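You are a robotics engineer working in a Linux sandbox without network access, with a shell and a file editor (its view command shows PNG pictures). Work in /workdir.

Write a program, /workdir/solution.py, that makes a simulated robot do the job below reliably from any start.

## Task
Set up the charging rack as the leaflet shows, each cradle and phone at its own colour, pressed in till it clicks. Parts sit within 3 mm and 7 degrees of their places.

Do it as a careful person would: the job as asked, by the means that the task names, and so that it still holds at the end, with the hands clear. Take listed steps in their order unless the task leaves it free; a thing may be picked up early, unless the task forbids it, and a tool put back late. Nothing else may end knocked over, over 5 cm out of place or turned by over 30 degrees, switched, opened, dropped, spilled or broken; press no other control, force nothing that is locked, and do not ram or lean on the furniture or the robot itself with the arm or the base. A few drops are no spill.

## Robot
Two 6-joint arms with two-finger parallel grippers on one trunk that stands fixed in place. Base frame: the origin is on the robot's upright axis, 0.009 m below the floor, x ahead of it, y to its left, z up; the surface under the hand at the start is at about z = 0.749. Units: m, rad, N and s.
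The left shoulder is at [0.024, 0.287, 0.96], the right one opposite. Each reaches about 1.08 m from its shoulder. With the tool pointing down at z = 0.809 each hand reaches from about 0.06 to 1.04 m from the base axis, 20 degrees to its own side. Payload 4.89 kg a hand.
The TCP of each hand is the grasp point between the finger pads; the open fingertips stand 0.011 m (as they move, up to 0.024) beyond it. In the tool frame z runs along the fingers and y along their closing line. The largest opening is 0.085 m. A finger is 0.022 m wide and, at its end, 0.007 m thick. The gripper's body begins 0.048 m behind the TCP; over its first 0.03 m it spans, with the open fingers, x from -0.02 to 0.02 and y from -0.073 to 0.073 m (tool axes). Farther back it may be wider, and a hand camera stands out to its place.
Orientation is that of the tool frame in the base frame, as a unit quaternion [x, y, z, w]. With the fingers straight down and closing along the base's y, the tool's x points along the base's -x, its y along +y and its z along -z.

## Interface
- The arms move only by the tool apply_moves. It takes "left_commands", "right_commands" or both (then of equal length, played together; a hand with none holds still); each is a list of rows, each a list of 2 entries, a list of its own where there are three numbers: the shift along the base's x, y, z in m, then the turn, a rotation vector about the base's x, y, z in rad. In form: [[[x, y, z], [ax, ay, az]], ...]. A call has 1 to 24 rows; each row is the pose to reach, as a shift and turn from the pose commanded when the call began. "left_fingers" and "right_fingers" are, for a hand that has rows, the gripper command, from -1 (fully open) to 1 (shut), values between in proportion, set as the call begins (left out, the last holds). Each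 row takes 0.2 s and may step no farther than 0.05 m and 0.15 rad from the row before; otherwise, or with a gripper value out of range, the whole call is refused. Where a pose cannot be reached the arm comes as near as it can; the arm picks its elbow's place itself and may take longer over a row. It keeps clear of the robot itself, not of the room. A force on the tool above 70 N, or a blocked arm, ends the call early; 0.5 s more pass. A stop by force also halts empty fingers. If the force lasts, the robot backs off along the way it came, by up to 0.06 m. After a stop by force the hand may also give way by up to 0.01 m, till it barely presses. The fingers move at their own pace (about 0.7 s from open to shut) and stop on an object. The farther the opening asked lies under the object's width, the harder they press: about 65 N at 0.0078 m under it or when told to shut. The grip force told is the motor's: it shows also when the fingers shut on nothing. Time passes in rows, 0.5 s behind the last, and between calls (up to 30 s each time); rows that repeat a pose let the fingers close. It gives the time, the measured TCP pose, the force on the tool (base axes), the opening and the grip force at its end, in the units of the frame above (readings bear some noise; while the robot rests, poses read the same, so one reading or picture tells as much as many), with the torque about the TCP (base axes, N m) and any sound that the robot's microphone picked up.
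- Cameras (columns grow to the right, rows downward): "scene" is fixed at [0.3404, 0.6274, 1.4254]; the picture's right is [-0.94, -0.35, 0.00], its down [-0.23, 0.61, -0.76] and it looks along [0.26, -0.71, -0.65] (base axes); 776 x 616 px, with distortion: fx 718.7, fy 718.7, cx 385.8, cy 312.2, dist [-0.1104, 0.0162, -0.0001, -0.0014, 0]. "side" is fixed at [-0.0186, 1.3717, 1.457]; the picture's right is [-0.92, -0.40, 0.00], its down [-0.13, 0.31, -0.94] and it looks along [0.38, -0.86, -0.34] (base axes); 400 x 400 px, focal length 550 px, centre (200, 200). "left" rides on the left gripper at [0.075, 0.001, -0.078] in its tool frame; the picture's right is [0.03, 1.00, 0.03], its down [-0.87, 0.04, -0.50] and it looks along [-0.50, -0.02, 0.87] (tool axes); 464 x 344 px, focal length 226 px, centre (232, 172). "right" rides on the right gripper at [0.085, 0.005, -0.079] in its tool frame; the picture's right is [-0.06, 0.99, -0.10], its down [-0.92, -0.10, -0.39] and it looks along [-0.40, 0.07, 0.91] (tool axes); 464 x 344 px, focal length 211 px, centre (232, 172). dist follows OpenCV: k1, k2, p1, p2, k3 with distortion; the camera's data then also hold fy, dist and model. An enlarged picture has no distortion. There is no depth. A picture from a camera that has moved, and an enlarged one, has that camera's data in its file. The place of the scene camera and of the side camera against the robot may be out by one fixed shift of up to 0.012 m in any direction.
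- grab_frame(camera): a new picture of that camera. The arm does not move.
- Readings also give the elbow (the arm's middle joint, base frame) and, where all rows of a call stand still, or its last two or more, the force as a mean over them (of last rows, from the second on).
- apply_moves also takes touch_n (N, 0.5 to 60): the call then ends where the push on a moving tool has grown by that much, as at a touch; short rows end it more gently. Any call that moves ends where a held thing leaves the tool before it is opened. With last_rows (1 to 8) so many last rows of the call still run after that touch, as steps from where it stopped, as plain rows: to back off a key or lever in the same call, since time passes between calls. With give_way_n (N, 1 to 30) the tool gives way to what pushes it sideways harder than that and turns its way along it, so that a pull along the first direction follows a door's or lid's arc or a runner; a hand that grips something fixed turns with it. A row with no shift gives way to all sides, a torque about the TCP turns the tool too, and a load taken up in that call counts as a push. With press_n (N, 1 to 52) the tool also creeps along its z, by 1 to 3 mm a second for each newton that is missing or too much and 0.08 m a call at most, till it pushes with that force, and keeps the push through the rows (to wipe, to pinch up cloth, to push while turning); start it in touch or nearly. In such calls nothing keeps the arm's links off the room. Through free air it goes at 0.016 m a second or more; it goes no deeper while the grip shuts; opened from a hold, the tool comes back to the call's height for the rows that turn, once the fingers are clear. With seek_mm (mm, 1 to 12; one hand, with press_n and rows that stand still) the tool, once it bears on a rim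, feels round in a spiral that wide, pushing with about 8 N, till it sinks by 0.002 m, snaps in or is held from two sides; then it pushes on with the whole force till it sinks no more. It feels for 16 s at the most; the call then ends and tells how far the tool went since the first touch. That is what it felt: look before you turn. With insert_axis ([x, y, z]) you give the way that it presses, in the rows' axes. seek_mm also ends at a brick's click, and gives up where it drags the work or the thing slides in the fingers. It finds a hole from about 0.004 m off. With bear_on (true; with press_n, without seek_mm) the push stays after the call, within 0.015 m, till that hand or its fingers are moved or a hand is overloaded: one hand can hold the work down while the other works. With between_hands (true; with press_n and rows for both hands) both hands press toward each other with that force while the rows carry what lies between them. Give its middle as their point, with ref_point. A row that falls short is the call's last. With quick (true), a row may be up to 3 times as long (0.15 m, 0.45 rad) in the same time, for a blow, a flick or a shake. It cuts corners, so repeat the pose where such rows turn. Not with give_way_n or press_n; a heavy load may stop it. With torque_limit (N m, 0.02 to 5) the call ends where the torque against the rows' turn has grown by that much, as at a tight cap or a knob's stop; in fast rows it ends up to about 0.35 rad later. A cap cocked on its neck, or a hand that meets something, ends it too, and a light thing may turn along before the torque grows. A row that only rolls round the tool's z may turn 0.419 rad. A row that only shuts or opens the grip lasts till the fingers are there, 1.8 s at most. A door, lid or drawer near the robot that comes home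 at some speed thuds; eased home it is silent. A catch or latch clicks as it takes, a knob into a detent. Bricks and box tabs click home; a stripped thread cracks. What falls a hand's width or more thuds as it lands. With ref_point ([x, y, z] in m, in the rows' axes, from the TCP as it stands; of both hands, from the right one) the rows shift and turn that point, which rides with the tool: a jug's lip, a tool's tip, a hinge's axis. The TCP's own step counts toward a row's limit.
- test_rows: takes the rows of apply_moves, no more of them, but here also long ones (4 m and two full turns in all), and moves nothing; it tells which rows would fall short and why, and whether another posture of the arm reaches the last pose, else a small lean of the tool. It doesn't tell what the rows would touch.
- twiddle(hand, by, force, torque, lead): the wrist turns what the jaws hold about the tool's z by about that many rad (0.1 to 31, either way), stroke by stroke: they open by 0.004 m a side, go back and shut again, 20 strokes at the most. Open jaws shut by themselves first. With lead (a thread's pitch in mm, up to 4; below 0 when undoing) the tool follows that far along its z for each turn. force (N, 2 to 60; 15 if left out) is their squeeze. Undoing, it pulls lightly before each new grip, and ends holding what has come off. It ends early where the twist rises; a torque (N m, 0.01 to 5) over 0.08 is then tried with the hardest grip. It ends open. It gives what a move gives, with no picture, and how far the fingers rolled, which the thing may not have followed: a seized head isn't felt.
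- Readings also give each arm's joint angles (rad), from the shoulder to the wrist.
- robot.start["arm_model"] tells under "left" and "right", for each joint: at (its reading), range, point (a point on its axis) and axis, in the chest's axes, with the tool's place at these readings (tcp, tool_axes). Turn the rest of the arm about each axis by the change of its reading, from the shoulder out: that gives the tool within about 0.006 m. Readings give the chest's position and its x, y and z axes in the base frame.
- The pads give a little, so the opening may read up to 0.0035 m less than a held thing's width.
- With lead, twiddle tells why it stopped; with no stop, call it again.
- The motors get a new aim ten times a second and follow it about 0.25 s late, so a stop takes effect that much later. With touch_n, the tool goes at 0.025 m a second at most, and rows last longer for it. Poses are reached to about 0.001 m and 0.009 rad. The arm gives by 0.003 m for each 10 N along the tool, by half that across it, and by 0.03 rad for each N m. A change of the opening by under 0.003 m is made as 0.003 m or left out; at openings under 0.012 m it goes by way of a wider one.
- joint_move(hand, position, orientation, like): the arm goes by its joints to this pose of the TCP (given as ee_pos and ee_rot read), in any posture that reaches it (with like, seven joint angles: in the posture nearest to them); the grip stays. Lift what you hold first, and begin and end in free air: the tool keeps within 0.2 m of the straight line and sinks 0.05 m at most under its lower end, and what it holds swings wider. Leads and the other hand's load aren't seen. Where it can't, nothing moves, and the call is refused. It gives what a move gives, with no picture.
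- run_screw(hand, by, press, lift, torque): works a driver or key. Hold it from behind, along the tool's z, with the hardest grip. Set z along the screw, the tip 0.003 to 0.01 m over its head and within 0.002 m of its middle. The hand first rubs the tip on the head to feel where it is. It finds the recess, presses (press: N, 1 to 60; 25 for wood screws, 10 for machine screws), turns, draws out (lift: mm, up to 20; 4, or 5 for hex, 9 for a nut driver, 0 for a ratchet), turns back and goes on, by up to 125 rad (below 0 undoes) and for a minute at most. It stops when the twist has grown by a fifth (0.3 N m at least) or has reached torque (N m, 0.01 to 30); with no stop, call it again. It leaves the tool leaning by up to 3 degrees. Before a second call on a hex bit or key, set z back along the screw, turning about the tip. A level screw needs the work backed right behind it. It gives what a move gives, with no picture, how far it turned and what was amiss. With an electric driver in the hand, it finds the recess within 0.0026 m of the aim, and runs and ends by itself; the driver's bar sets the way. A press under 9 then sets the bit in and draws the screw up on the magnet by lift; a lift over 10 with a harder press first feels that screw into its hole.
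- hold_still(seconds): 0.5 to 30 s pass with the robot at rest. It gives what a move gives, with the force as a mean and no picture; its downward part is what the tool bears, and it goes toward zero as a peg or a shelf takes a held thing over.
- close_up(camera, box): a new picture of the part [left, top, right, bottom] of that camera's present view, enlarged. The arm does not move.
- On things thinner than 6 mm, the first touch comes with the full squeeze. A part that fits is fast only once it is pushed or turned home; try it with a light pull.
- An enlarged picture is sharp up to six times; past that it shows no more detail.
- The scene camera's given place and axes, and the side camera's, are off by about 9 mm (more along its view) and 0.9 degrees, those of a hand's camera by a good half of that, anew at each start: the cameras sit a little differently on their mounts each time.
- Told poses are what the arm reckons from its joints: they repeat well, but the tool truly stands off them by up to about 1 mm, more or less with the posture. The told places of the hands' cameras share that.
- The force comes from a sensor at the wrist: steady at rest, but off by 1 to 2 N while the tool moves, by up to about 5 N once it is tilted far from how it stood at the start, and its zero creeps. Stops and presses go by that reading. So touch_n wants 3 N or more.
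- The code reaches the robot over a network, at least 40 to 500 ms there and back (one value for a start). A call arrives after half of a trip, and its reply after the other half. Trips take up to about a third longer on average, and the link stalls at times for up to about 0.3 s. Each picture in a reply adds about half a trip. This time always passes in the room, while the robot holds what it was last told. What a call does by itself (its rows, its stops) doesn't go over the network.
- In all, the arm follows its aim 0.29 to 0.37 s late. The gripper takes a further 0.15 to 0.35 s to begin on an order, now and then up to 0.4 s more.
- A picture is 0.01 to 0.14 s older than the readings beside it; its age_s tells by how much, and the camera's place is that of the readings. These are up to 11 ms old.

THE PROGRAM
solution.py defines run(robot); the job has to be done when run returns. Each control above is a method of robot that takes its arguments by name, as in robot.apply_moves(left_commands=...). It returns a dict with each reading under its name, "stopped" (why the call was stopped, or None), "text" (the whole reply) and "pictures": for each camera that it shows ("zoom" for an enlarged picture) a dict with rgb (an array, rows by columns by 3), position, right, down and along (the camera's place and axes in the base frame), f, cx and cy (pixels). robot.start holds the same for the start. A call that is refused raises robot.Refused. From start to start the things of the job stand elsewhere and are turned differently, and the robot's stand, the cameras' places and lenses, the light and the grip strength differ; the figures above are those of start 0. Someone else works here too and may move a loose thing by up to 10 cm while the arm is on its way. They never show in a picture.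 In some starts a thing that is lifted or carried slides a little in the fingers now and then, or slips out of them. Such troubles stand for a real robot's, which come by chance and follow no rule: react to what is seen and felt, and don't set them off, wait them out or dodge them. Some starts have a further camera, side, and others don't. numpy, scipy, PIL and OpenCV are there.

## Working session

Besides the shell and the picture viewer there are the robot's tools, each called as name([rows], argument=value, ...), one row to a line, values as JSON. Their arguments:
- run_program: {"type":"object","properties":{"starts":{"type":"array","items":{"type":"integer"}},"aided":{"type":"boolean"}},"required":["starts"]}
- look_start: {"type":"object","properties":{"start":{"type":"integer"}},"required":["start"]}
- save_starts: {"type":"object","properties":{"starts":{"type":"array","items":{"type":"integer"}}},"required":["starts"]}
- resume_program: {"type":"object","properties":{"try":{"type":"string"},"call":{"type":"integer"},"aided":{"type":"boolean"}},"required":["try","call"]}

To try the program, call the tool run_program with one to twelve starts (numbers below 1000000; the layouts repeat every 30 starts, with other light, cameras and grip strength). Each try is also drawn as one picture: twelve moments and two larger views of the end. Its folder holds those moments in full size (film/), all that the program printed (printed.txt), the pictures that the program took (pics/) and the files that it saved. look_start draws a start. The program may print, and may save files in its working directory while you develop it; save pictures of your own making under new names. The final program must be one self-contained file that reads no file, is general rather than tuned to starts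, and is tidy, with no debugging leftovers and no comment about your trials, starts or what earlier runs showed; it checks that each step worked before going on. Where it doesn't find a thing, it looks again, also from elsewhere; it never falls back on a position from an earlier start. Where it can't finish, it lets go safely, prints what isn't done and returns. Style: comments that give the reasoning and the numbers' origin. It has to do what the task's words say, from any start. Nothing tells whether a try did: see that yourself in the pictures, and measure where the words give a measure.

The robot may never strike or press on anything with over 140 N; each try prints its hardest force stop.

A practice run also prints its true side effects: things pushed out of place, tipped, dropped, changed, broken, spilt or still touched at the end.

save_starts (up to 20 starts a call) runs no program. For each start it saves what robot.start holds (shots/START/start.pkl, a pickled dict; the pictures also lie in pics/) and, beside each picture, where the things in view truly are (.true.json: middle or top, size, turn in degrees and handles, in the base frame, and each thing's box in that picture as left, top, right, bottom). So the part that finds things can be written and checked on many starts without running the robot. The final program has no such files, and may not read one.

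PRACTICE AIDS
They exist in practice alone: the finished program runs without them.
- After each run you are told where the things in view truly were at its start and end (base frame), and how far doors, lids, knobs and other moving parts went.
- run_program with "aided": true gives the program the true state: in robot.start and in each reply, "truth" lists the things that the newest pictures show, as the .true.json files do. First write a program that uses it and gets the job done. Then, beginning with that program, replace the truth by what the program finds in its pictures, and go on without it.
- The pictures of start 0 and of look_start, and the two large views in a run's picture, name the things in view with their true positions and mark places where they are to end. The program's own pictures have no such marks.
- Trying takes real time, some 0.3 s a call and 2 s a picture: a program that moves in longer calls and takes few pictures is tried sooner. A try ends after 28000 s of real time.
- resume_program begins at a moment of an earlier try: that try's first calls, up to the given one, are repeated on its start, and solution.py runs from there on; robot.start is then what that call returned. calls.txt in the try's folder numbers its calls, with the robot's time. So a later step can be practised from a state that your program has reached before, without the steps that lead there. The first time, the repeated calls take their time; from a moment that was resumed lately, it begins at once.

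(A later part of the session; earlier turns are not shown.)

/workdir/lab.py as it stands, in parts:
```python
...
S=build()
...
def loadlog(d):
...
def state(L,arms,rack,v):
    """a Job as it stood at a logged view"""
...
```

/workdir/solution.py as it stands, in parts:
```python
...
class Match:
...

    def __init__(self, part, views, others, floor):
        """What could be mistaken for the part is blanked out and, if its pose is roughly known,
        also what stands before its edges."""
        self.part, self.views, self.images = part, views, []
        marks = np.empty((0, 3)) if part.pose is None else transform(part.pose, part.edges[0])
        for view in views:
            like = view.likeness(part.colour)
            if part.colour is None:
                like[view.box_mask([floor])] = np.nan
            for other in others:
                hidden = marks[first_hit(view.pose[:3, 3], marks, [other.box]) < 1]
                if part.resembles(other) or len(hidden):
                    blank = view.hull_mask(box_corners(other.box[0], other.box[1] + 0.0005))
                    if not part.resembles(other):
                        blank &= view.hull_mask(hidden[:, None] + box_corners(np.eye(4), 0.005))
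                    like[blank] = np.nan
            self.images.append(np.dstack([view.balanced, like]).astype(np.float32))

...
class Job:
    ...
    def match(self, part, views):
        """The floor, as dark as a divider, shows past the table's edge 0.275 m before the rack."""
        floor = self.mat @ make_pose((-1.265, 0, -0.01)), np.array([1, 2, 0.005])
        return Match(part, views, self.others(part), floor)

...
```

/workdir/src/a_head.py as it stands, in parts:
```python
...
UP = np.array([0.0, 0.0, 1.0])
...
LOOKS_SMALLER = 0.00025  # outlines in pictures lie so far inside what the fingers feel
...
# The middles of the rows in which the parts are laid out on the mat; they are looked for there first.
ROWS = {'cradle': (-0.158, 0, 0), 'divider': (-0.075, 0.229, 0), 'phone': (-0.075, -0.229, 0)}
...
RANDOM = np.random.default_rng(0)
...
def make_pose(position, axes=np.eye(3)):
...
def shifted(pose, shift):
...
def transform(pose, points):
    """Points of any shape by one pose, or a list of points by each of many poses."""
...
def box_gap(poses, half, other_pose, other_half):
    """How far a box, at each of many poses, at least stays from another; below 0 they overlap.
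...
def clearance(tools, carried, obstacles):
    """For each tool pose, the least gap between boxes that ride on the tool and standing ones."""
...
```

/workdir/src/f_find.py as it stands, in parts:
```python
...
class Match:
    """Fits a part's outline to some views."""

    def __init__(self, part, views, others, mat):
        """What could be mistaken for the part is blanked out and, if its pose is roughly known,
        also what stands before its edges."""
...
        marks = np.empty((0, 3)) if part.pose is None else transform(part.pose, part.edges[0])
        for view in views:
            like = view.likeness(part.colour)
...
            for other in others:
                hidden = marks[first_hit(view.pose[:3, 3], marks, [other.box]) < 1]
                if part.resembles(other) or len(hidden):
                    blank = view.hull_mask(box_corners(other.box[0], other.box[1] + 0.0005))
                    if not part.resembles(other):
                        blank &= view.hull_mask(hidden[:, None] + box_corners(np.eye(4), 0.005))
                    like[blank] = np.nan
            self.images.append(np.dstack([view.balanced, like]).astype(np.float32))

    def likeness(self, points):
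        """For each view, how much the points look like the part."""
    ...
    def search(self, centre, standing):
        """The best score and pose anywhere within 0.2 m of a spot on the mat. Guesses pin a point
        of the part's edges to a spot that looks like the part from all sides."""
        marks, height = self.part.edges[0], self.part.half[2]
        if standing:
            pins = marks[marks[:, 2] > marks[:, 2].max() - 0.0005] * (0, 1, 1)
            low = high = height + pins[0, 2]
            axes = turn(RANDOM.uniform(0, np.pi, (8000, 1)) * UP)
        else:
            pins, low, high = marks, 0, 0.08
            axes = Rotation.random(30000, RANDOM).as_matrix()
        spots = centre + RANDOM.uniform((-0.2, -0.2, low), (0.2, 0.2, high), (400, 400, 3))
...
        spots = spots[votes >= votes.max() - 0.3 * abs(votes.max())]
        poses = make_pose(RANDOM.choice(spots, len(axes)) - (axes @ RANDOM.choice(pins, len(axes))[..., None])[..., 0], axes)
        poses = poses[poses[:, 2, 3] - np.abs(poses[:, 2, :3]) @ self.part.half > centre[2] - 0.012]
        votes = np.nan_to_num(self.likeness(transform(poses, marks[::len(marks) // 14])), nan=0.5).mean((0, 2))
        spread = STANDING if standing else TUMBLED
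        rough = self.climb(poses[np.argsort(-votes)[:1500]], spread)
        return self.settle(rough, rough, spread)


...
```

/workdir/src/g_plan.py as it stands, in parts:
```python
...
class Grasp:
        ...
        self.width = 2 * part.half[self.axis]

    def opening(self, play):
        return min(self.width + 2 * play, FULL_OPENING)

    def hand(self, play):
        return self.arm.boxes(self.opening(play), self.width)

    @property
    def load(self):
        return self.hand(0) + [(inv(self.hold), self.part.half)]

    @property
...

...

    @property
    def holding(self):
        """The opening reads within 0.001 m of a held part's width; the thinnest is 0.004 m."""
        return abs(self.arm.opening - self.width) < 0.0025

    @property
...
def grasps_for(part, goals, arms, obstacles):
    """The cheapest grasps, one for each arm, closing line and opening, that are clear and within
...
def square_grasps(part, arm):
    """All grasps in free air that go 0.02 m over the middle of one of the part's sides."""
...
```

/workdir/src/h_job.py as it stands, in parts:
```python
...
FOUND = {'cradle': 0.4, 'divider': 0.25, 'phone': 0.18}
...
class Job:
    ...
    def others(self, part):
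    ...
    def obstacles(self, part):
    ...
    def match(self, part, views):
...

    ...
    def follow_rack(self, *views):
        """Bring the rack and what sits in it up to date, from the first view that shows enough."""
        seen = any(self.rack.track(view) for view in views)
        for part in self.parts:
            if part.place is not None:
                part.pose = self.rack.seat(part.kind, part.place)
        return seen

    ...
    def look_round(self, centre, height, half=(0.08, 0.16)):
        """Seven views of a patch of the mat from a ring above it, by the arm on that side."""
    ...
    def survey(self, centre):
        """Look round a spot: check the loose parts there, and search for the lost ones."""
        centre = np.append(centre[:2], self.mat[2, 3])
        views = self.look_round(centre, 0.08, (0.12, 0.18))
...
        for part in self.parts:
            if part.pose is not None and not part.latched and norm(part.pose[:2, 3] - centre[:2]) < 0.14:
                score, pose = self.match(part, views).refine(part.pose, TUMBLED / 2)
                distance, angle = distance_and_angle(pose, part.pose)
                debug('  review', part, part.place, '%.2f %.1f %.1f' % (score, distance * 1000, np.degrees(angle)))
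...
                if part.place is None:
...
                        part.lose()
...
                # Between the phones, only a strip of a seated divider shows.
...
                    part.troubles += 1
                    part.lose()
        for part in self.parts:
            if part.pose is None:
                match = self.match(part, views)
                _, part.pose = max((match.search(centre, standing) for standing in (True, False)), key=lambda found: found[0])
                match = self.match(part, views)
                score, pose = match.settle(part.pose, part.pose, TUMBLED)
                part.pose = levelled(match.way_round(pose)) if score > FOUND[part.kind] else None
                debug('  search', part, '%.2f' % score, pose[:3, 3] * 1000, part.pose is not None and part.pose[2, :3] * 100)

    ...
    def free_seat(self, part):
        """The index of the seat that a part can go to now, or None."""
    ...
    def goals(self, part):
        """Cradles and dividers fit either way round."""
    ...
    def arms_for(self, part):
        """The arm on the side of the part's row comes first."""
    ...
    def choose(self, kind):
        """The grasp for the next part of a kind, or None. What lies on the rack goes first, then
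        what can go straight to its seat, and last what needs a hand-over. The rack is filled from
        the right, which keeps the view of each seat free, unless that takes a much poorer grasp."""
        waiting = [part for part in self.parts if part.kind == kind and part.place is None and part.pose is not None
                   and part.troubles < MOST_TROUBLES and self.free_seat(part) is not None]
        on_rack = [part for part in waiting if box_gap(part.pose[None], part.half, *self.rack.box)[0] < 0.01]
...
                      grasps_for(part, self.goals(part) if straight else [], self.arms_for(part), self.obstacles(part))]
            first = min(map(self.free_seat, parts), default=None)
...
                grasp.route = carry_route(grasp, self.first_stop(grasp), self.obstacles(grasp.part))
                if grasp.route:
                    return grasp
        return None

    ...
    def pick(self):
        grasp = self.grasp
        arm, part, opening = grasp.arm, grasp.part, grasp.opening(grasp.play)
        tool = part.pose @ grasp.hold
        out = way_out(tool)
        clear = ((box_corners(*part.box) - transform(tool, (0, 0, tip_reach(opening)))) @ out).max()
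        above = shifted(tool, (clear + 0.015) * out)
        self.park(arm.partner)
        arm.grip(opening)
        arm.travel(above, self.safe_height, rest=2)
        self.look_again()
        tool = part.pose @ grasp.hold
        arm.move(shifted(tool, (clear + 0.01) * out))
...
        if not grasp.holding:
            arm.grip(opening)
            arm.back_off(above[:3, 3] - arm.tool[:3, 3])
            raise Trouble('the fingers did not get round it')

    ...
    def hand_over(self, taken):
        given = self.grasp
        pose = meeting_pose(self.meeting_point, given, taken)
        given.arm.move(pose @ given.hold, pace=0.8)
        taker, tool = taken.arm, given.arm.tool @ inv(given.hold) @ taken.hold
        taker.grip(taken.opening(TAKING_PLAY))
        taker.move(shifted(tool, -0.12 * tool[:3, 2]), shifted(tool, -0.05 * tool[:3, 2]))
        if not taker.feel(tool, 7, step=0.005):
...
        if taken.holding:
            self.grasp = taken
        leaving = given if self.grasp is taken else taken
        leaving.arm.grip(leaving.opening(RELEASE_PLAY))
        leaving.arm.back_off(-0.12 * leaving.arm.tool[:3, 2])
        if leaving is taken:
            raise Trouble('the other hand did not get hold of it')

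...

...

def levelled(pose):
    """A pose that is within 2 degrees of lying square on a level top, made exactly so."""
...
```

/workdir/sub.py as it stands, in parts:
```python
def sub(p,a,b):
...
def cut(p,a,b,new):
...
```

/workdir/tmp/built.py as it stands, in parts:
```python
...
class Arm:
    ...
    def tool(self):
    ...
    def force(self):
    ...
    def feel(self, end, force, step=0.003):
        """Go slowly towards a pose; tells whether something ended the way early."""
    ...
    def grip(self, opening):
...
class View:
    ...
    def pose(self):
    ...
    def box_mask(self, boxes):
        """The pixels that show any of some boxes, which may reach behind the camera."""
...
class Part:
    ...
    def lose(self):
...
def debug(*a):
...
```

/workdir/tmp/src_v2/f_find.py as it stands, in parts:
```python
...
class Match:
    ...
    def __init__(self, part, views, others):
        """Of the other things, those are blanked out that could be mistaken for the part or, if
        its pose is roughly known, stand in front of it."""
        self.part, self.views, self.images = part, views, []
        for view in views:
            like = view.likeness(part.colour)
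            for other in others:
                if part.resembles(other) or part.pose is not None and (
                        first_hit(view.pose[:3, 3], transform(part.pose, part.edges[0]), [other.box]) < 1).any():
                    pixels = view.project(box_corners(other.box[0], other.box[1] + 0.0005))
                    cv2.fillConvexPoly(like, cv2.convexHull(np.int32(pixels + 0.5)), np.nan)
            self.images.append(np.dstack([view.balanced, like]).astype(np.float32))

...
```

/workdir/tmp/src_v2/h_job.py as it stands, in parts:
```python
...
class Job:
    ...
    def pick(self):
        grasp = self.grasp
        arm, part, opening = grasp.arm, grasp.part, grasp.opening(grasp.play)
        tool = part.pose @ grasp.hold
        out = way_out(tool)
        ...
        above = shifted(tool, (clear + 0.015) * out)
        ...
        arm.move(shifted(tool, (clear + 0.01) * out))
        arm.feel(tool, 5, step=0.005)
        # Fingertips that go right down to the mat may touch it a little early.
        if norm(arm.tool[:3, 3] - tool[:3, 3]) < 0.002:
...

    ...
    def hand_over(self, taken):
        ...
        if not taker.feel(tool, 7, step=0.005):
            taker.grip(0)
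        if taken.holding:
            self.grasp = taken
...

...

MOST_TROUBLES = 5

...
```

View /workdir/tmp/a.png

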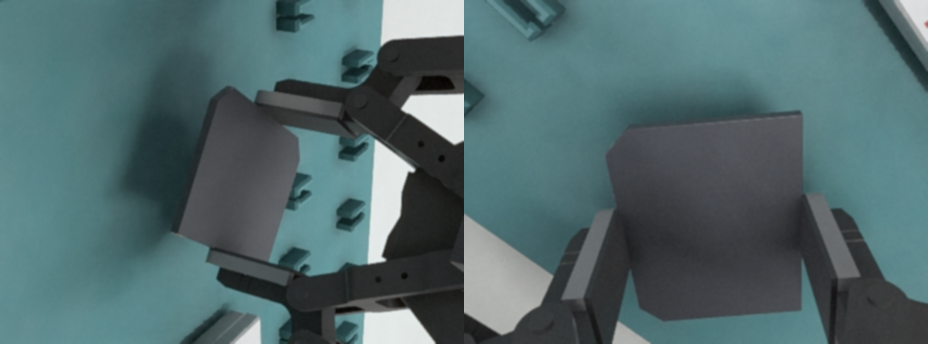

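```bash
cd /workdir && python3 - <<'E'
from sub import *
sub('g_plan.py','''    @property
    def holding(self):''','''    @property
    def pinching(self):
        """Whether the fingertips have only a plate's thickness to hold on to."""
        return self.part.kind != 'cradle' and abs(self.hold[0, 2]) > 0.7

    def close(self):
        """0.009 m under the width gives the full force. The tips stretch out as they close, so
        they go no further, and only by steps where they may stand on something."""
        for play in (0.0015, 0, -0.0045) if self.pinching else (-0.0045,):
            self.arm.grip(self.opening(play))

    @property
    def holding(self):''')
cut('h_job.py','        arm.feel(tool, 5, step=0.005)\n        # Fingertips','        if not grasp.holding:\n            arm.grip(opening)','''        # A flat part slips away under fingertips that are not right down beside it.
        arm.feel(shifted(tool, -0.005 * grasp.pinching * out), 4, step=0.002 if grasp.pinching else 0.005)
        short = (arm.tool[:3, 3] - tool[:3, 3]) @ out
        debug('  short %.1f' % (short * 1000))
        if short < 0.002:
            grasp.close()
''')
sub('h_job.py','            taker.grip(0)\n','            taken.close()\n')
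cut('h_job.py',"                # Between the phones, only","        for part in self.parts:\n            if part.pose is None:\n                match",'''                clear = score > FOUND[part.kind]
                if part.place is None:
                    if not clear:
                        part.lose()
                    elif distance > 0.002 or angle > 0.05:
                        part.pose = levelled(pose)
                # Between the phones, only a strip of a seated divider shows.
                elif score < FOUND[part.kind] / 3.5 or clear and (distance > 0.005 or angle > 0.12):
                    part.troubles += 1
                    part.lose()
''')
sub('h_job.py','''        views = self.look_round(centre, 0.08, (0.12, 0.18))
''','''        views = self.look_round(centre, 0.08, (0.12, 0.18))
        self.follow_rack(*views)
''')
sub('h_job.py','''        floor = self.mat @ make_pose((-1.265, 0, -0.01)), np.array([1, 2, 0.005])
        return Match(part, views, self.others(part), floor)''','''        return Match(part, views, self.others(part), self.mat)''')
sub('h_job.py','''        """The floor, as dark as a divider, shows past the table's edge 0.275 m before the rack."""
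''','')
sub('f_find.py','others, floor):','others, mat):')
sub('f_find.py','self.part, self.views, self.images = part, views, []','self.part, self.views, self.mat, self.images = part, views, mat, []')
sub('f_find.py','''            if part.colour is None:
                like[view.box_mask([floor])] = np.nan''','''            if part.colour is None:  # the floor is as dark as a divider
                like[view.box_mask([(mat @ make_pose((TABLE_EDGE - 1, 0, -0.01)), np.array([1, 2, 0.005]))])] = np.nan''')
sub('f_find.py','''        votes = np.nansum(self.likeness(spots) - 0.5, 0)
''','''        # The leaflet's drawings have the parts' colours, so the search ends at the mat's far edge.
        votes = np.nansum(self.likeness(spots) - 0.5, 0) - 9 * (transform(inv(self.mat), spots)[..., 0] > MAT_EDGE)
''')
sub('a_head.py','# The middles of the rows','TABLE_EDGE, MAT_EDGE = -0.265, 0.08  # the near one and the far one\n# The middles of the rows')
cut('h_job.py','        on_rack = [part','                grasp.route =','''        on_rack = [part for part in waiting if box_gap(part.pose[None], part.half, *self.rack.box)[0] < 0.01]
        uncovered = [part for part in waiting if clearance(shifted(part.pose, 0.008 * UP)[None], [(np.eye(4), part.half)],
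                                                           self.obstacles(part))[0] > -0.002]
        for parts, straight in itertools.product((on_rack, uncovered, waiting), (True, False)):
            grasps = [grasp for part in parts if part.pose[2, 2] > 0.7 or not straight for grasp in
                      grasps_for(part, self.goals(part) if straight else [], self.arms_for(part), self.obstacles(part))]
            first = min(map(self.free_seat, parts), default=None)
            for grasp in grasps:  # chance keeps a grasp that failed from being tried for ever
                grasp.cost += 1.2 * (self.free_seat(grasp.part) != first) + max(grasp.part.troubles - 1, 0) * RANDOM.uniform(0, 2)
            for grasp in sorted(grasps, key=lambda grasp: grasp.cost):
''')
sub('h_job.py','MOST_TROUBLES = 5','MOST_TROUBLES = 8')
E
cat > t32.py <<'E'
from lab import *
np.set_printoptions(precision=2,suppress=True,linewidth=250)
L,arms,views,rack=loadlog('runs/015_start65')
V=[v for v in views if v.tag.startswith('inspect') and v.reading['t']>860][:4]
j=state(L,arms,rack,V[-1]); g=j.grasp; part=g.part; finals=[]; print(g.hold[:3],j.free_seat(part))
for part.pose in j.goals(part): finals+=S.grasps_for(part,[part.pose],j.arms_for(part),j.obstacles(part))
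for f in finals: print(f.arm.name,f.axis,'%.1f'%f.cost,f.hold[:3,2])
for t in S.square_grasps(part,g.arm.partner):
    gh=[(g.hold@p,h) for p,h in g.hand(S.RELEASE_PLAY)]
    print(t.axis,t.hold[:3,2],'%.2f'%(g.hold[:3,2]@t.hold[:3,2]),'%.1f'%(S.clearance(t.hold[None],t.hand(S.TAKING_PLAY),gh)[0]*1000),end=' | ')
E
python3 t32.py; echo; python3 calls.py runs/015_start62 1515 1558 | cut -c1-130; python3 calls.py runs/015_start74 445 458 | cut -c1-150; grep -m2 'search' runs/015_start74/debug.txt
```

```text
[[ 0.87 -0.   -0.5   0.  ]
 [ 0.   -1.    0.    0.  ]
 [-0.5  -0.   -0.87  0.02]] 5
left 0 -0.5 [ 0.  0. -1.]
left 0 0.3 [ 0.  0. -1.]
right 0 4.2 [ 0.    0.71 -0.71]
right 0 5.0 [ 0.    0.71 -0.71]
left 1 1.7 [-0.  0. -1.]
left 1 2.5 [-0.  0. -1.]
left 0 -0.5 [ 0.  0. -1.]
left 0 0.3 [ 0.  0. -1.]
right 0 4.2 [-0.   -0.71 -0.71]
right 0 5.0 [-0.   -0.71 -0.71]
left 1 1.7 [-0.  0. -1.]
left 1 2.5 [-0.  0. -1.]
2 [-1.  0.  0.] 0.50 -19.5 | 0 [ 0. -1.  0.] 0.00 -6.0 | 0 [ 0. -1.  0.] 0.00 -6.0 | 2 [1. 0. 0.] -0.50 16.6 | 0 [0. 1. 0.] 0.00 -6.0 | 2 [1. 0. 0.] -0.50 16.6 | 2 [-1.  0.  0.] 0.50 -19.5 | 0 [0. 1. 0.] 0.00 -6.0 | 2 [ 0. -1.  0.] 0.00 -15.4 | 0 [0. 0. 1.] -0.87 26.4 | 0 [ 0. -0.  1.] -0.87 26.4 | 2 [0. 1. 0.] 0.00 -15.4 | 2 [0. 1. 0.] 0.00 -15.4 | 2 [ 0. -1.  0.] 0.00 -15.4 | 0 [ 0.  0. -1.] 0.87 -47.7 | 0 [ 0.  0. -1.] 0.87 -47.7 | 
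757 1516.4 l 16 [  6.7  12.1 -20.5]  -> [552.   25.9 933.3] F [ 3.4 -3.7  1.6] w57.5  
759 1520.4 l 15 [23.9  1.8 -3. ]  -> [575.6  27.5 930.7] F [ 3.7 -3.6  1.9] w57.5  
761 1523.9 l 8 [-8.8  3.5  0.8]  -> [567.4  31.5 931.4] F [ 3.6 -2.7  1.2] w57.5  
762 1526.3 r 3 [0 0 0] {'right_fingers': 0.53} -> [ 621.7 -174.2 1033.5] F [-3.3 -1.6  4.1] w20.5  
763 1528.7 r 8 [-55.2 101.  -38.3]  -> [566.4 -73.5 995.6] F [-1.6 -1.2  2.8] w20.5  
764 1531.7 r 11 [  0.4  39.7 -31. ] {'touch_n': 7} -> [567.8 -34.3 963.6] F [-2.2 -1.4  2.8] w20.5  
765 1533.7 r 3 [0 0 0] {'right_fingers': 1.0} -> [566.7 -33.7 963.6] F [-2.  -1.3  2.7] w3.7  
766 1535.5 l 3 [0 0 0] {'left_fingers': -0.55} -> [567.5  31.4 931.5] F [ 3.9 -2.8  1.2] w66.0  
767 1538.3 l 10 [ 0.1 95.3 73. ]  -> [ 566.8  127.  1004.3] F [ 3.  -3.1  1.3] w66.0  
768 1543.5 l 22 [59.8 50.5 30.8]  -> [ 626.6  177.  1035. ] F [ 3.6 -4.8  1.8] w66.0  
769 1546.9 r 13 [-0.  -2.3 -2.4]  -> [567.2 -35.8 961.7] F [-2.1 -1.6  3.1] w3.7  
770 1550.3 r 13 [-0.  -1.6 -1.6]  -> [567.2 -37.1 959.8] F [-2.3 -1.1  3.2] w3.7  
772 1554.3 r 15 [-0.5 -0.5 -0.1]  -> [566.7 -37.6 959.5] F [-2.  -1.6  3.4] w3.7  
774 1557.4 r 16 [-0.   0.   0.2]  -> [566.7 -37.8 959.8] F [-2.  -1.3  2.8] w0.0 thud : the held thing left the tool; the commande
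245 445.4 l 1 [-0.5 -1.7 -5.8]  -> [881.4 107.2 826.3] F [0.5 0.2 1.2] w32.5  
246 446.8 l 3 [  0.1  -0.2 -13.3] {'touch_n': 5} -> [881.3 107.2 812.7] F [0.  0.1 0.8] w32.5  
247 448.5 l 3 [0 0 0] {'left_fingers': 1.0} -> [881.4 107.2 814. ] F [0.1 0.5 3.7] w0.0  
248 450.5 l 3 [0 0 0] {'left_fingers': 0.23} -> [881.4 107.2 812.8] F [0.3 0.1 1.1] w32.9  
249 451.6 l 2 [ 0.4  1.6 18.9]  -> [881.8 108.9 831.3] F [0.1 0.2 0.7] w32.9  
250 457.0 l 23 [-501.8  221.1  217.7]  -> [ 379.7  329.3 1049.3] F [ 0.7 -0.1  0. ] w32.9  
  search cradle for bay 4 from the right 0.59 [886.6 106.6 781.1] [-4.9  3.8 99.8]
  search cradle for bay 4 from the right 0.68 [888.1 101.5 777.9] [-1.2 -5.2 99.9]
```

```bash
cd /workdir && ls && wc -l src/*.py && cat mk.sh && cat src/a_head.py src/b_arm.py
```

```text
b.sh
brief.py
calls.py
dev_aided.py
dev_collect.py
dev_common.py
dev_drop.py
dev_flat.py
dev_press.py
dev_run.py
dev_state.py
lab.py
mk.sh
mkresume.py
montage.py
pics
runs
shots
solution.py
src
start0
sub.py
t1.py
t10.py
t11.py
t12.py
t13.py
t14.py
t15.py
t16.py
t17.py
t18.py
t2.py
t20.py
t21.py
t22.py
t23.py
t24.py
t25.py
t26.py
t27.py
t28.py
t29.py
t3.py
t30.py
t31.py
t32.py
t4.py
t5.py
t6.py
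t7.py
t8.py
t9.py
t_cal.py
t_find.py
t_meas.py
t_plan.py
t_show.py
tmp
util.py
  152 src/a_head.py
  239 src/b_arm.py
   84 src/c_view.py
  140 src/d_rack.py
   89 src/e_part.py
  141 src/f_find.py
  205 src/g_plan.py
  529 src/h_job.py
 1579 total
#!/bin/sh
# usage: mk.sh [dev files]  -> solution.py   (without a dev file, the debug lines are left out)
cd /workdir
if [ -n "$1" ]; then cat src/*.py dev_common.py "$@" > solution.py; else cat src/*.py | grep -v '^ *debug(' > solution.py; fi
python3 -c "import ast;ast.parse(open('solution.py').read())"
"""Set up the charging rack: cradles, then dividers, then phones, in the leaflet's order.

The seats catch a part from only about 1 mm off, while the cameras' told places are out by
5 to 12 mm. So each hand's camera is first calibrated on the rack's five colour labels. The
parts are then found by their outlines in many views. Each is looked at again just before it
is taken, and is measured in the fingers, against the rack, just before it goes in: the rack
stands loose, and parts may be moved, slide or fall.

Poses are 4 x 4 matrices in the base frame; units are m, rad and N.
"""
import collections
import contextlib
import functools
import itertools

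import cv2
import numpy as np
from numpy.linalg import inv, norm
from scipy.linalg import block_diag
from scipy.optimize import least_squares
from scipy.spatial.transform import Rotation

UP = np.array([0.0, 0.0, 1.0])
TOOL_DOWN = np.diag([-1.0, 1.0, -1.0])
QUARTER_TURNS = Rotation.create_group('O').as_matrix().round()  # the 24 ways to lay a box square
TABLE_GUESS = 0.749  # from the task's text, good to about 0.012; only the first look uses it

# The kit, as measured in rectified close-ups. All of it shares one scale factor, which differs
# by some percent from kit to kit and is read off the labels' spacing. The rack's frame has its
# origin on the mat under the rack's middle, x away from the labels and y to the left.
PITCH = 0.048
RACK_SIZE = np.array([0.116, 0.267, 0.020])
LABEL_SIZE = np.array([0.011, 0.028])
LABEL_X = -0.0495
BAY_DEPTH = 0.008     # the bays and the dividers' slots alike
POCKET_DEPTH = 0.012  # a cradle's pocket
# A part's frame has x across its thickness (out of a phone's screen), y along it and z up.
PART_SIZE = {'cradle': (0.024, 0.080, 0.024), 'divider': (0.004, 0.080, 0.060),
             'phone': (0.009, 0.064, 0.132)}
DIVIDER_CUT = 0.008   # a divider's two upper corners are cut off
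PHONE_CORNER = 0.009
BEVEL = {'cradle': 0.0012, 'divider': 0.0003, 'phone': 0.002}
LOOKS_SMALLER = 0.00025  # outlines in pictures lie so far inside what the fingers feel
TABLE_EDGE, MAT_EDGE = -0.265, 0.08  # the near one and the far one
# The middles of the rows in which the parts are laid out on the mat; they are looked for there first.
ROWS = {'cradle': (-0.158, 0, 0), 'divider': (-0.075, 0.229, 0), 'phone': (-0.075, -0.229, 0)}
# Pairs of clips on the mat along two of the rows: count, pitch, half their distance, half size.
CLIPS = {'divider': (6, 0.0455, 0.0355, (0.0065, 0.0095, 0.007)),
         'phone': (5, 0.055, 0.029, (0.009, 0.0085, 0.008))}

FULL_OPENING = 0.085
RANDOM = np.random.default_rng(0)


class Trouble(Exception):
    """A step did not work out."""


# ---------------------------------------------------------------------------------- geometry

def unit(vector):
    return vector / norm(vector, axis=-1, keepdims=True)


def turn(rotation_vector):
    return Rotation.from_rotvec(rotation_vector).as_matrix()


def turn_between(start, end):
    """The rotation vector, in base axes, that takes one pose's axes to another's."""
    return Rotation.from_matrix(end[..., :3, :3] @ start[:3, :3].T).as_rotvec()


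def make_pose(position, axes=np.eye(3)):
    pose = np.zeros(axes.shape[:-2] + (4, 4))
    pose[..., :3, :3], pose[..., :3, 3], pose[..., 3, 3] = axes, position, 1
    return pose


def nudge(steps):
    return make_pose(steps[..., :3], turn(steps[..., 3:]))


def distance_and_angle(pose, other):
    return norm(pose[:3, 3] - other[:3, 3]), norm(turn_between(pose, other))


def shifted(pose, shift):
    pose = pose.copy()
    pose[..., :3, 3] += shift
    return pose


def transform(pose, points):
    """Points of any shape by one pose, or a list of points by each of many poses."""
    origin = pose[:3, 3] if pose.ndim == 2 else pose[:, None, :3, 3]
    return np.asarray(points) @ pose[..., :3, :3].swapaxes(-1, -2) + origin


def wrap(angle):
    return (angle + np.pi) % (2 * np.pi) - np.pi


def level_grid(pose, half_x, half_y, step):
    """Points that cover a rectangle in a pose's x-y plane, rows along x and columns along y."""
    rows, columns = (np.arange(-round(half / step), round(half / step) + 1) * step
                     for half in (half_x, half_y))
    return pose[:3, 3] + rows[:, None, None] * pose[:3, 0] + columns[:, None] * pose[:3, 1]


def box_corners(pose, half):
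    return transform(pose, np.array(list(itertools.product((-1, 1), repeat=3))) * half)


def box_gap(poses, half, other_pose, other_half):
    """How far a box, at each of many poses, at least stays from another; below 0 they overlap.

    By the separating axis theorem: the widest gap along the boxes' axes and their cross products.
    """
    local = inv(other_pose) @ poses
    own = local[:, :3, :3].swapaxes(1, 2)
    crossed = np.cross(own[:, :, None], np.eye(3)).reshape(-1, 9, 3)
    axes = unit(np.concatenate([own, np.broadcast_to(np.eye(3), own.shape), crossed + 1e-9], 1))
    apart = np.abs(axes @ local[:, :3, 3:])[..., 0]
    return (apart - np.abs(axes) @ other_half - np.abs(axes @ local[:, :3, :3]) @ half).max(1)


def clearance(tools, carried, obstacles):
    """For each tool pose, the least gap between boxes that ride on the tool and standing ones."""
    least = np.full(len(tools), 0.05)
    for pose, half in carried:
        poses = tools @ pose
        for other_pose, other_half in obstacles:
            beyond = np.abs(transform(inv(other_pose), poses[:, :3, 3])) - other_half
            near = norm(np.maximum(beyond, 0), axis=1) - norm(half) < least
            if near.any():
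                gap = box_gap(poses[near], half, other_pose, other_half)
                least[near] = np.minimum(least[near], gap)
    return least


def first_hit(eye, points, boxes):
    """At what share of the way from an eye to each point the ray first meets a box, else inf."""
    share = np.full(points.shape[:-1], np.inf)
    for pose, half in boxes:
        start, ray = transform(inv(pose), eye), (points - eye) @ pose[:3, :3] + 1e-12
        middle, spread = -start / ray, half / np.abs(ray)
        enter, leave = (middle - spread).max(-1), (middle + spread).min(-1)
        share = np.where((0 < enter) & (enter < leave), np.minimum(share, enter), share)
    return share


# ------------------------------------------------------------------------------------- robot

def tip_reach(opening):
    """How far the fingertips stand beyond the TCP. They swing on links of 0.057 m, which gives
    the task's figures: 0.011 m open and 0.024 m shut."""
    return np.sqrt(0.057 ** 2 - (opening / 2 - 0.005) ** 2) - 0.0323


def told_pose(picture):
    axes = np.column_stack([picture['right'], picture['down'], picture['along']])
    return make_pose(picture['position'], Rotation.from_matrix(axes).as_matrix())


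Posture = collections.namedtuple('Posture', 'heading slack roll elbow_out housing')


class Arm:
    """One arm with its gripper and camera."""

    def __init__(self, robot, name):
        self.robot, self.name = robot, name
        self.side = 1 if name == 'left' else -1
        self.reading = robot.start
        self.sounds = []
        self.lens = robot.start['pictures'][name]
        self.mount = inv(self.tool) @ told_pose(self.lens)
        self.mount_error = np.eye(4)
        self.white = self.hues = None  # of the rack and its labels, as this camera shows them
        self.partner = None

        model = robot.start['arm_model'][name]
        points, axes = np.array(model['point']), np.array(model['axis'])
        self.shoulder = points[0] + robot.start['chest position']
        self.length = sum(norm(np.cross(points[b] - points[a], axes[3])) for a, b in ((1, 3), (3, 4)))
        self.wrist_aside = abs((points[6] - points[0]) @ axes[3])
        self.wrist_ahead = abs((points[6] - points[5]) @ axes[5])
        self.hand_length = abs((model['tcp'] - points[5]) @ axes[6])
        self.roll_limit = model['range'][6][1]

    @property
    def tool(self):
        return make_pose(self.reading[self.name + '_ee_pos'],
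                         Rotation.from_quat(self.reading[self.name + '_ee_rot']).as_matrix())

    @property
    def opening(self):
        return self.reading[self.name + '_width']

    @property
    def force(self):
        return np.array(self.reading[self.name + '_force'])

    @property
    def clicked(self):
        """A latch snaps as it takes and pops as it lets go."""
        return [sound for sound in self.sounds if sound in ('snap', 'pop')][-1:] == ['snap']

    def boxes(self, opening, held=None):
        """The hand's shape in the tool frame, from pictures of it and from touching an edge with
        it. With a held width, the fingers' boxes take in their way there."""
        outer = opening / 2
        inner = outer if held is None else held / 2
        tip, root, widest = tip_reach(2 * inner), tip_reach(opening) - 0.038, 0.063 + 0.3 * outer
        finger = [(0.011, outer + 0.0075, root, tip),                     # pad
                  (0.0075, outer + 0.0142, root, tip - 0.006),            # its backing
                  (0.015, outer + 0.034, -0.048, tip - 0.038),            # knuckle
                  (0.015, (outer + 0.034 + widest) / 2, -0.06, tip - 0.05)]  # outer link
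        spans = [((-x, side * inner, back), (x, side * y, front))
                 for x, y, back, front in finger for side in (-1, 1)]
        lens = self.mount[:3, 3]
        spans += [((-0.02, -widest, -0.1), (0.02, widest, -0.048)),       # palm and drive links
                  ((-0.055, -0.04, -0.3), (0.04, 0.04, -0.082)),          # body and wrist
                  (lens - (0.045, 0.018, 0.04), lens + (0.015, 0.018, 0.0))]  # camera
        return [(make_pose(np.add(a, b) / 2), np.abs(np.subtract(b, a)) / 2) for a, b in spans]

    @property
    def standing_boxes(self):
        return [(self.tool @ pose, half) for pose, half in self.boxes(self.opening)]

    def posture(self, tool):
        """Closed-form inverse kinematics, as far as needed: the heading of the arm's plane, the
        length that upper arm and forearm have to spare, the last joint's roll, how far an elbow
        behind the shoulder swings outward, and the pose of the housing before the wrist."""
        fingers = tool[..., :3, 2]
        wrist = tool[..., :3, 3] - self.hand_length * fingers - self.shoulder
        heading = (np.arctan2(wrist[..., 1], wrist[..., 0]) + self.side * np.arcsin(
            np.minimum(self.wrist_aside / norm(wrist[..., :2], axis=-1), 1)))
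        normal = np.stack([-np.sin(heading), np.cos(heading), 0 * heading], -1)
        ahead = unit(np.cross(fingers, normal))
        span = wrist - self.wrist_ahead * ahead + self.side * self.wrist_aside * normal
        roll = np.arctan2(-(ahead * tool[..., :3, 1]).sum(-1), -(ahead * tool[..., :3, 0]).sum(-1))
        housing = make_pose(self.shoulder + span - self.side * self.wrist_aside / 2 * normal,
                            np.stack([ahead, normal, np.cross(ahead, normal)], -1))
        length = norm(span, axis=-1)
        rise = np.arcsin(span[..., 2] / length) + np.arccos(np.minimum(length / self.length, 1))
        elbow_out = self.side * np.sin(heading) * np.minimum(np.cos(rise), 0) * self.length / 2
        return Posture(heading, self.length - length, roll, elbow_out, housing)

    def reaches(self, tool, spare=0.006):
        """With 0.006 m to spare the elbow is still bent by 0.24 rad and follows well. A wall may
        stand within 0.1 m of the shoulder, so the elbow is kept in."""
        _, slack, roll, elbow_out, _ = self.posture(tool)
        return (slack > spare) & (slack < 0.6) & (np.abs(roll) < self.roll_limit - 0.1) & (elbow_out < 0.05)

    def wrist_room(self, tools, obstacles):
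        return clearance(self.posture(tools).housing, [(np.eye(4), np.array([0.055, 0.115, 0.045]))], obstacles)

    def lean_and_yaw(self, tool):
        """A pose's turn as a lean from the vertical and a yaw, the yaw counted so that going
        from one to another never passes the wrist's stop."""
        axis = np.cross(-UP, tool[:3, 2])
        lean = axis * np.arctan2(norm(axis), -tool[2, 2]) / max(norm(axis), 1e-9)
        level = turn(-lean) @ tool[:3, :3]
        posture = self.posture(tool)
        yaw, about = np.arctan2(-level[1, 0], -level[0, 0]), posture.heading + posture.roll
        return np.append(lean, about + wrap(yaw - about))

    def between(self, start, end, shares):
        """Poses at these shares of the way from one pose to another."""
        first, last = (np.append(p[:3, 3], self.lean_and_yaw(p)) for p in (start, end))
        steps = first + np.outer(shares, last - first)
        return np.array([make_pose(s[:3], turn(s[3:6]) @ turn(s[6] * UP) @ TOOL_DOWN) for s in steps])

    def send(self, rows, **options):
        try:
            self.reading = self.robot.apply_moves(**{self.name + '_commands': rows}, **options)
        except self.robot.Refused as refusal:
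            raise Trouble(refusal) from refusal
        if 'heard' in self.reading:
            self.sounds += str(self.reading['heard']).replace(',', ' ').split()
        return self.reading['stopped']

    def follow(self, poses, **options):
        """Play poses as rows; gives the reason of a stop, or None. Rows count from the measured
        pose, so that each move also takes out what the one before fell short by."""
        origin = self.tool
        for chunk in np.array_split(poses, -(-len(poses) // 24)):
            rows = [[(p[:3, 3] - origin[:3, 3]).tolist(), turn_between(origin, p).tolist()]
                    for p in chunk]
            stopped = self.send(rows, **options)
            if stopped:
                return stopped
            origin = chunk[-1]
        return None

    def move(self, *waypoints, pace=1.0, rest=0):
        """Go through free air, easing in and out at each waypoint. Easing makes the longest row
        1.5 times the mean, which at full pace stays under the limits of 0.05 m and 0.15 rad.
        Downward, where things stand, it goes slower."""
        poses = [self.tool]
        for end in waypoints:
            change = self.lean_and_yaw(end) - self.lean_and_yaw(poses[-1])
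            shift = end[:3, 3] - poses[-1][:3, 3]
            rows = max(norm(shift) / 0.032, -shift[2] / 0.02, (norm(change[:3]) + abs(change[3])) / 0.095)
            shares = np.linspace(0, 1, int(rows / pace) + 2)[1:]
            poses.extend(self.between(poses[-1], end, shares ** 2 * (3 - 2 * shares)))
        stopped = self.follow(np.array(poses[1:] + poses[-1:] * rest))
        if stopped:
            raise Trouble(stopped)

    def feel(self, end, force, step=0.003):
        """Go slowly towards a pose; tells whether something ended the way early."""
        rows = max(norm(end[:3, 3] - self.tool[:3, 3]) / step, norm(turn_between(self.tool, end)) / 0.05)
        shares = np.linspace(0, 1, int(rows) + 2)[1:]
        return self.follow(self.between(self.tool, end, shares), touch_n=force) is not None

    def press(self, most, way):
        """Push down in steps of about 5 N till a click, the most force or the end of the way, then
        take the load off. The arm gives sideways as well, so each step also eases that force."""
        start, idle, sent = self.tool[:3, 3], self.force, np.zeros(3)
        for _ in range(20):
            load = self.force - idle
            if self.clicked or load[2] > most or start[2] - self.tool[2, 3] > way:
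                break
            step = 0.00015 * (load - load.clip(-1.5, 1.5)) * (1, 1, 0) - 0.0023 * UP
            if self.send([[(share * step).tolist(), [0, 0, 0]] for share in (0.5, 1)]):
                return  # a stop takes the load off by itself
            sent += step
        back = self.tool[:3, 3] - start - sent
        debug('  pressed', self.force - idle, (self.tool[:3, 3] - start) * 1000, sent * 1000, self.sounds)
        self.send([[(share * back).tolist(), [0, 0, 0]] for share in (0.3, 0.6, 0.9)])

    def back_off(self, shift):
        """Take the empty hand away. Leaving a thing that both fingers touched stops a move once."""
        end = shifted(self.tool, shift)
        try:
            self.move(end, pace=0.4)
        except Trouble:
            self.move(end, pace=0.4)

    def grip(self, opening):
        command = float(np.clip(1 - 2 * opening / FULL_OPENING, -1, 1))
        self.send([[[0, 0, 0], [0, 0, 0]]] * 3, **{self.name + '_fingers': command})

    def within_reach(self, tool):
        """The pose, drawn towards the shoulder as far as it takes to reach it."""
        inward = unit((self.shoulder - tool[:3, 3]) * (1, 1, 0))
        for _ in range(60):
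            if self.posture(tool).slack > 0.004:
                break
            tool = shifted(tool, 0.005 * inward)
        return tool

    def travel(self, end, height, **options):
        """Go to a pose with the TCP no lower than a height on the level part of the way."""
        ends = [self.within_reach(shifted(p, (height - p[2, 3]) * UP))
                for p in (self.tool, end) if p[2, 3] < height - 0.002]
        self.move(*ends, end, **options)

    def viewing_pose(self, target, eye, yaw):
        """A tool pose that has the camera at or near an eye point, looking at a target.

        The part of the picture that the fingers leave free has its middle about 0.26 rad from the
        tool's z, so that ray is aimed. The roll about it is the reachable one nearest to the yaw.
        """
        rolls = np.linspace(-np.pi, np.pi, 72, endpoint=False)
        inward = (self.shoulder - eye) * (1, 1, 0)
        for retreat in np.arange(0, 0.5, 0.02):
            place = eye + retreat * unit(inward) * np.sign(norm(inward) - 0.6)
            ray = unit(target - place)
            across = unit(np.cross(ray, -turn(yaw * UP)[:, 0]))
            axes = (turn(rolls[:, None] * ray) @ np.column_stack([np.cross(across, ray), across, ray])
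                    @ turn([0, 0.26, 0]))
            tools = np.array([make_pose(place - a @ self.mount[:3, 3], a) for a in axes])
            cost = np.where(self.reaches(tools, 0.01), np.abs(rolls), np.inf)
            if cost.min() < 0.3 + 5 * retreat:
                return tools[cost.argmin()]
        raise Trouble('the %s camera cannot be brought to bear' % self.name)

    def picture(self, points):
        """A view from this hand's camera, enlarged so that it just holds the points. Even a whole
        one is taken as a close-up, since those have a colour cast of their own."""
        whole = View(self, self.lens, told=self.tool @ self.mount)
        pixels, size = whole.project(points), np.array(whole.rgb.shape[1::-1])
        share = np.clip((np.ptp(pixels, axis=0) / size).max(), 0.25, 0.98)
        corner = np.clip((pixels.min(0) + pixels.max(0) - share * size) / 2, 0, (1 - share) * size)
        box = [int(v) for v in (*corner, *(corner + share * size))]
        return View(self, self.robot.close_up(camera=self.name, box=box)['pictures']['zoom'])
```

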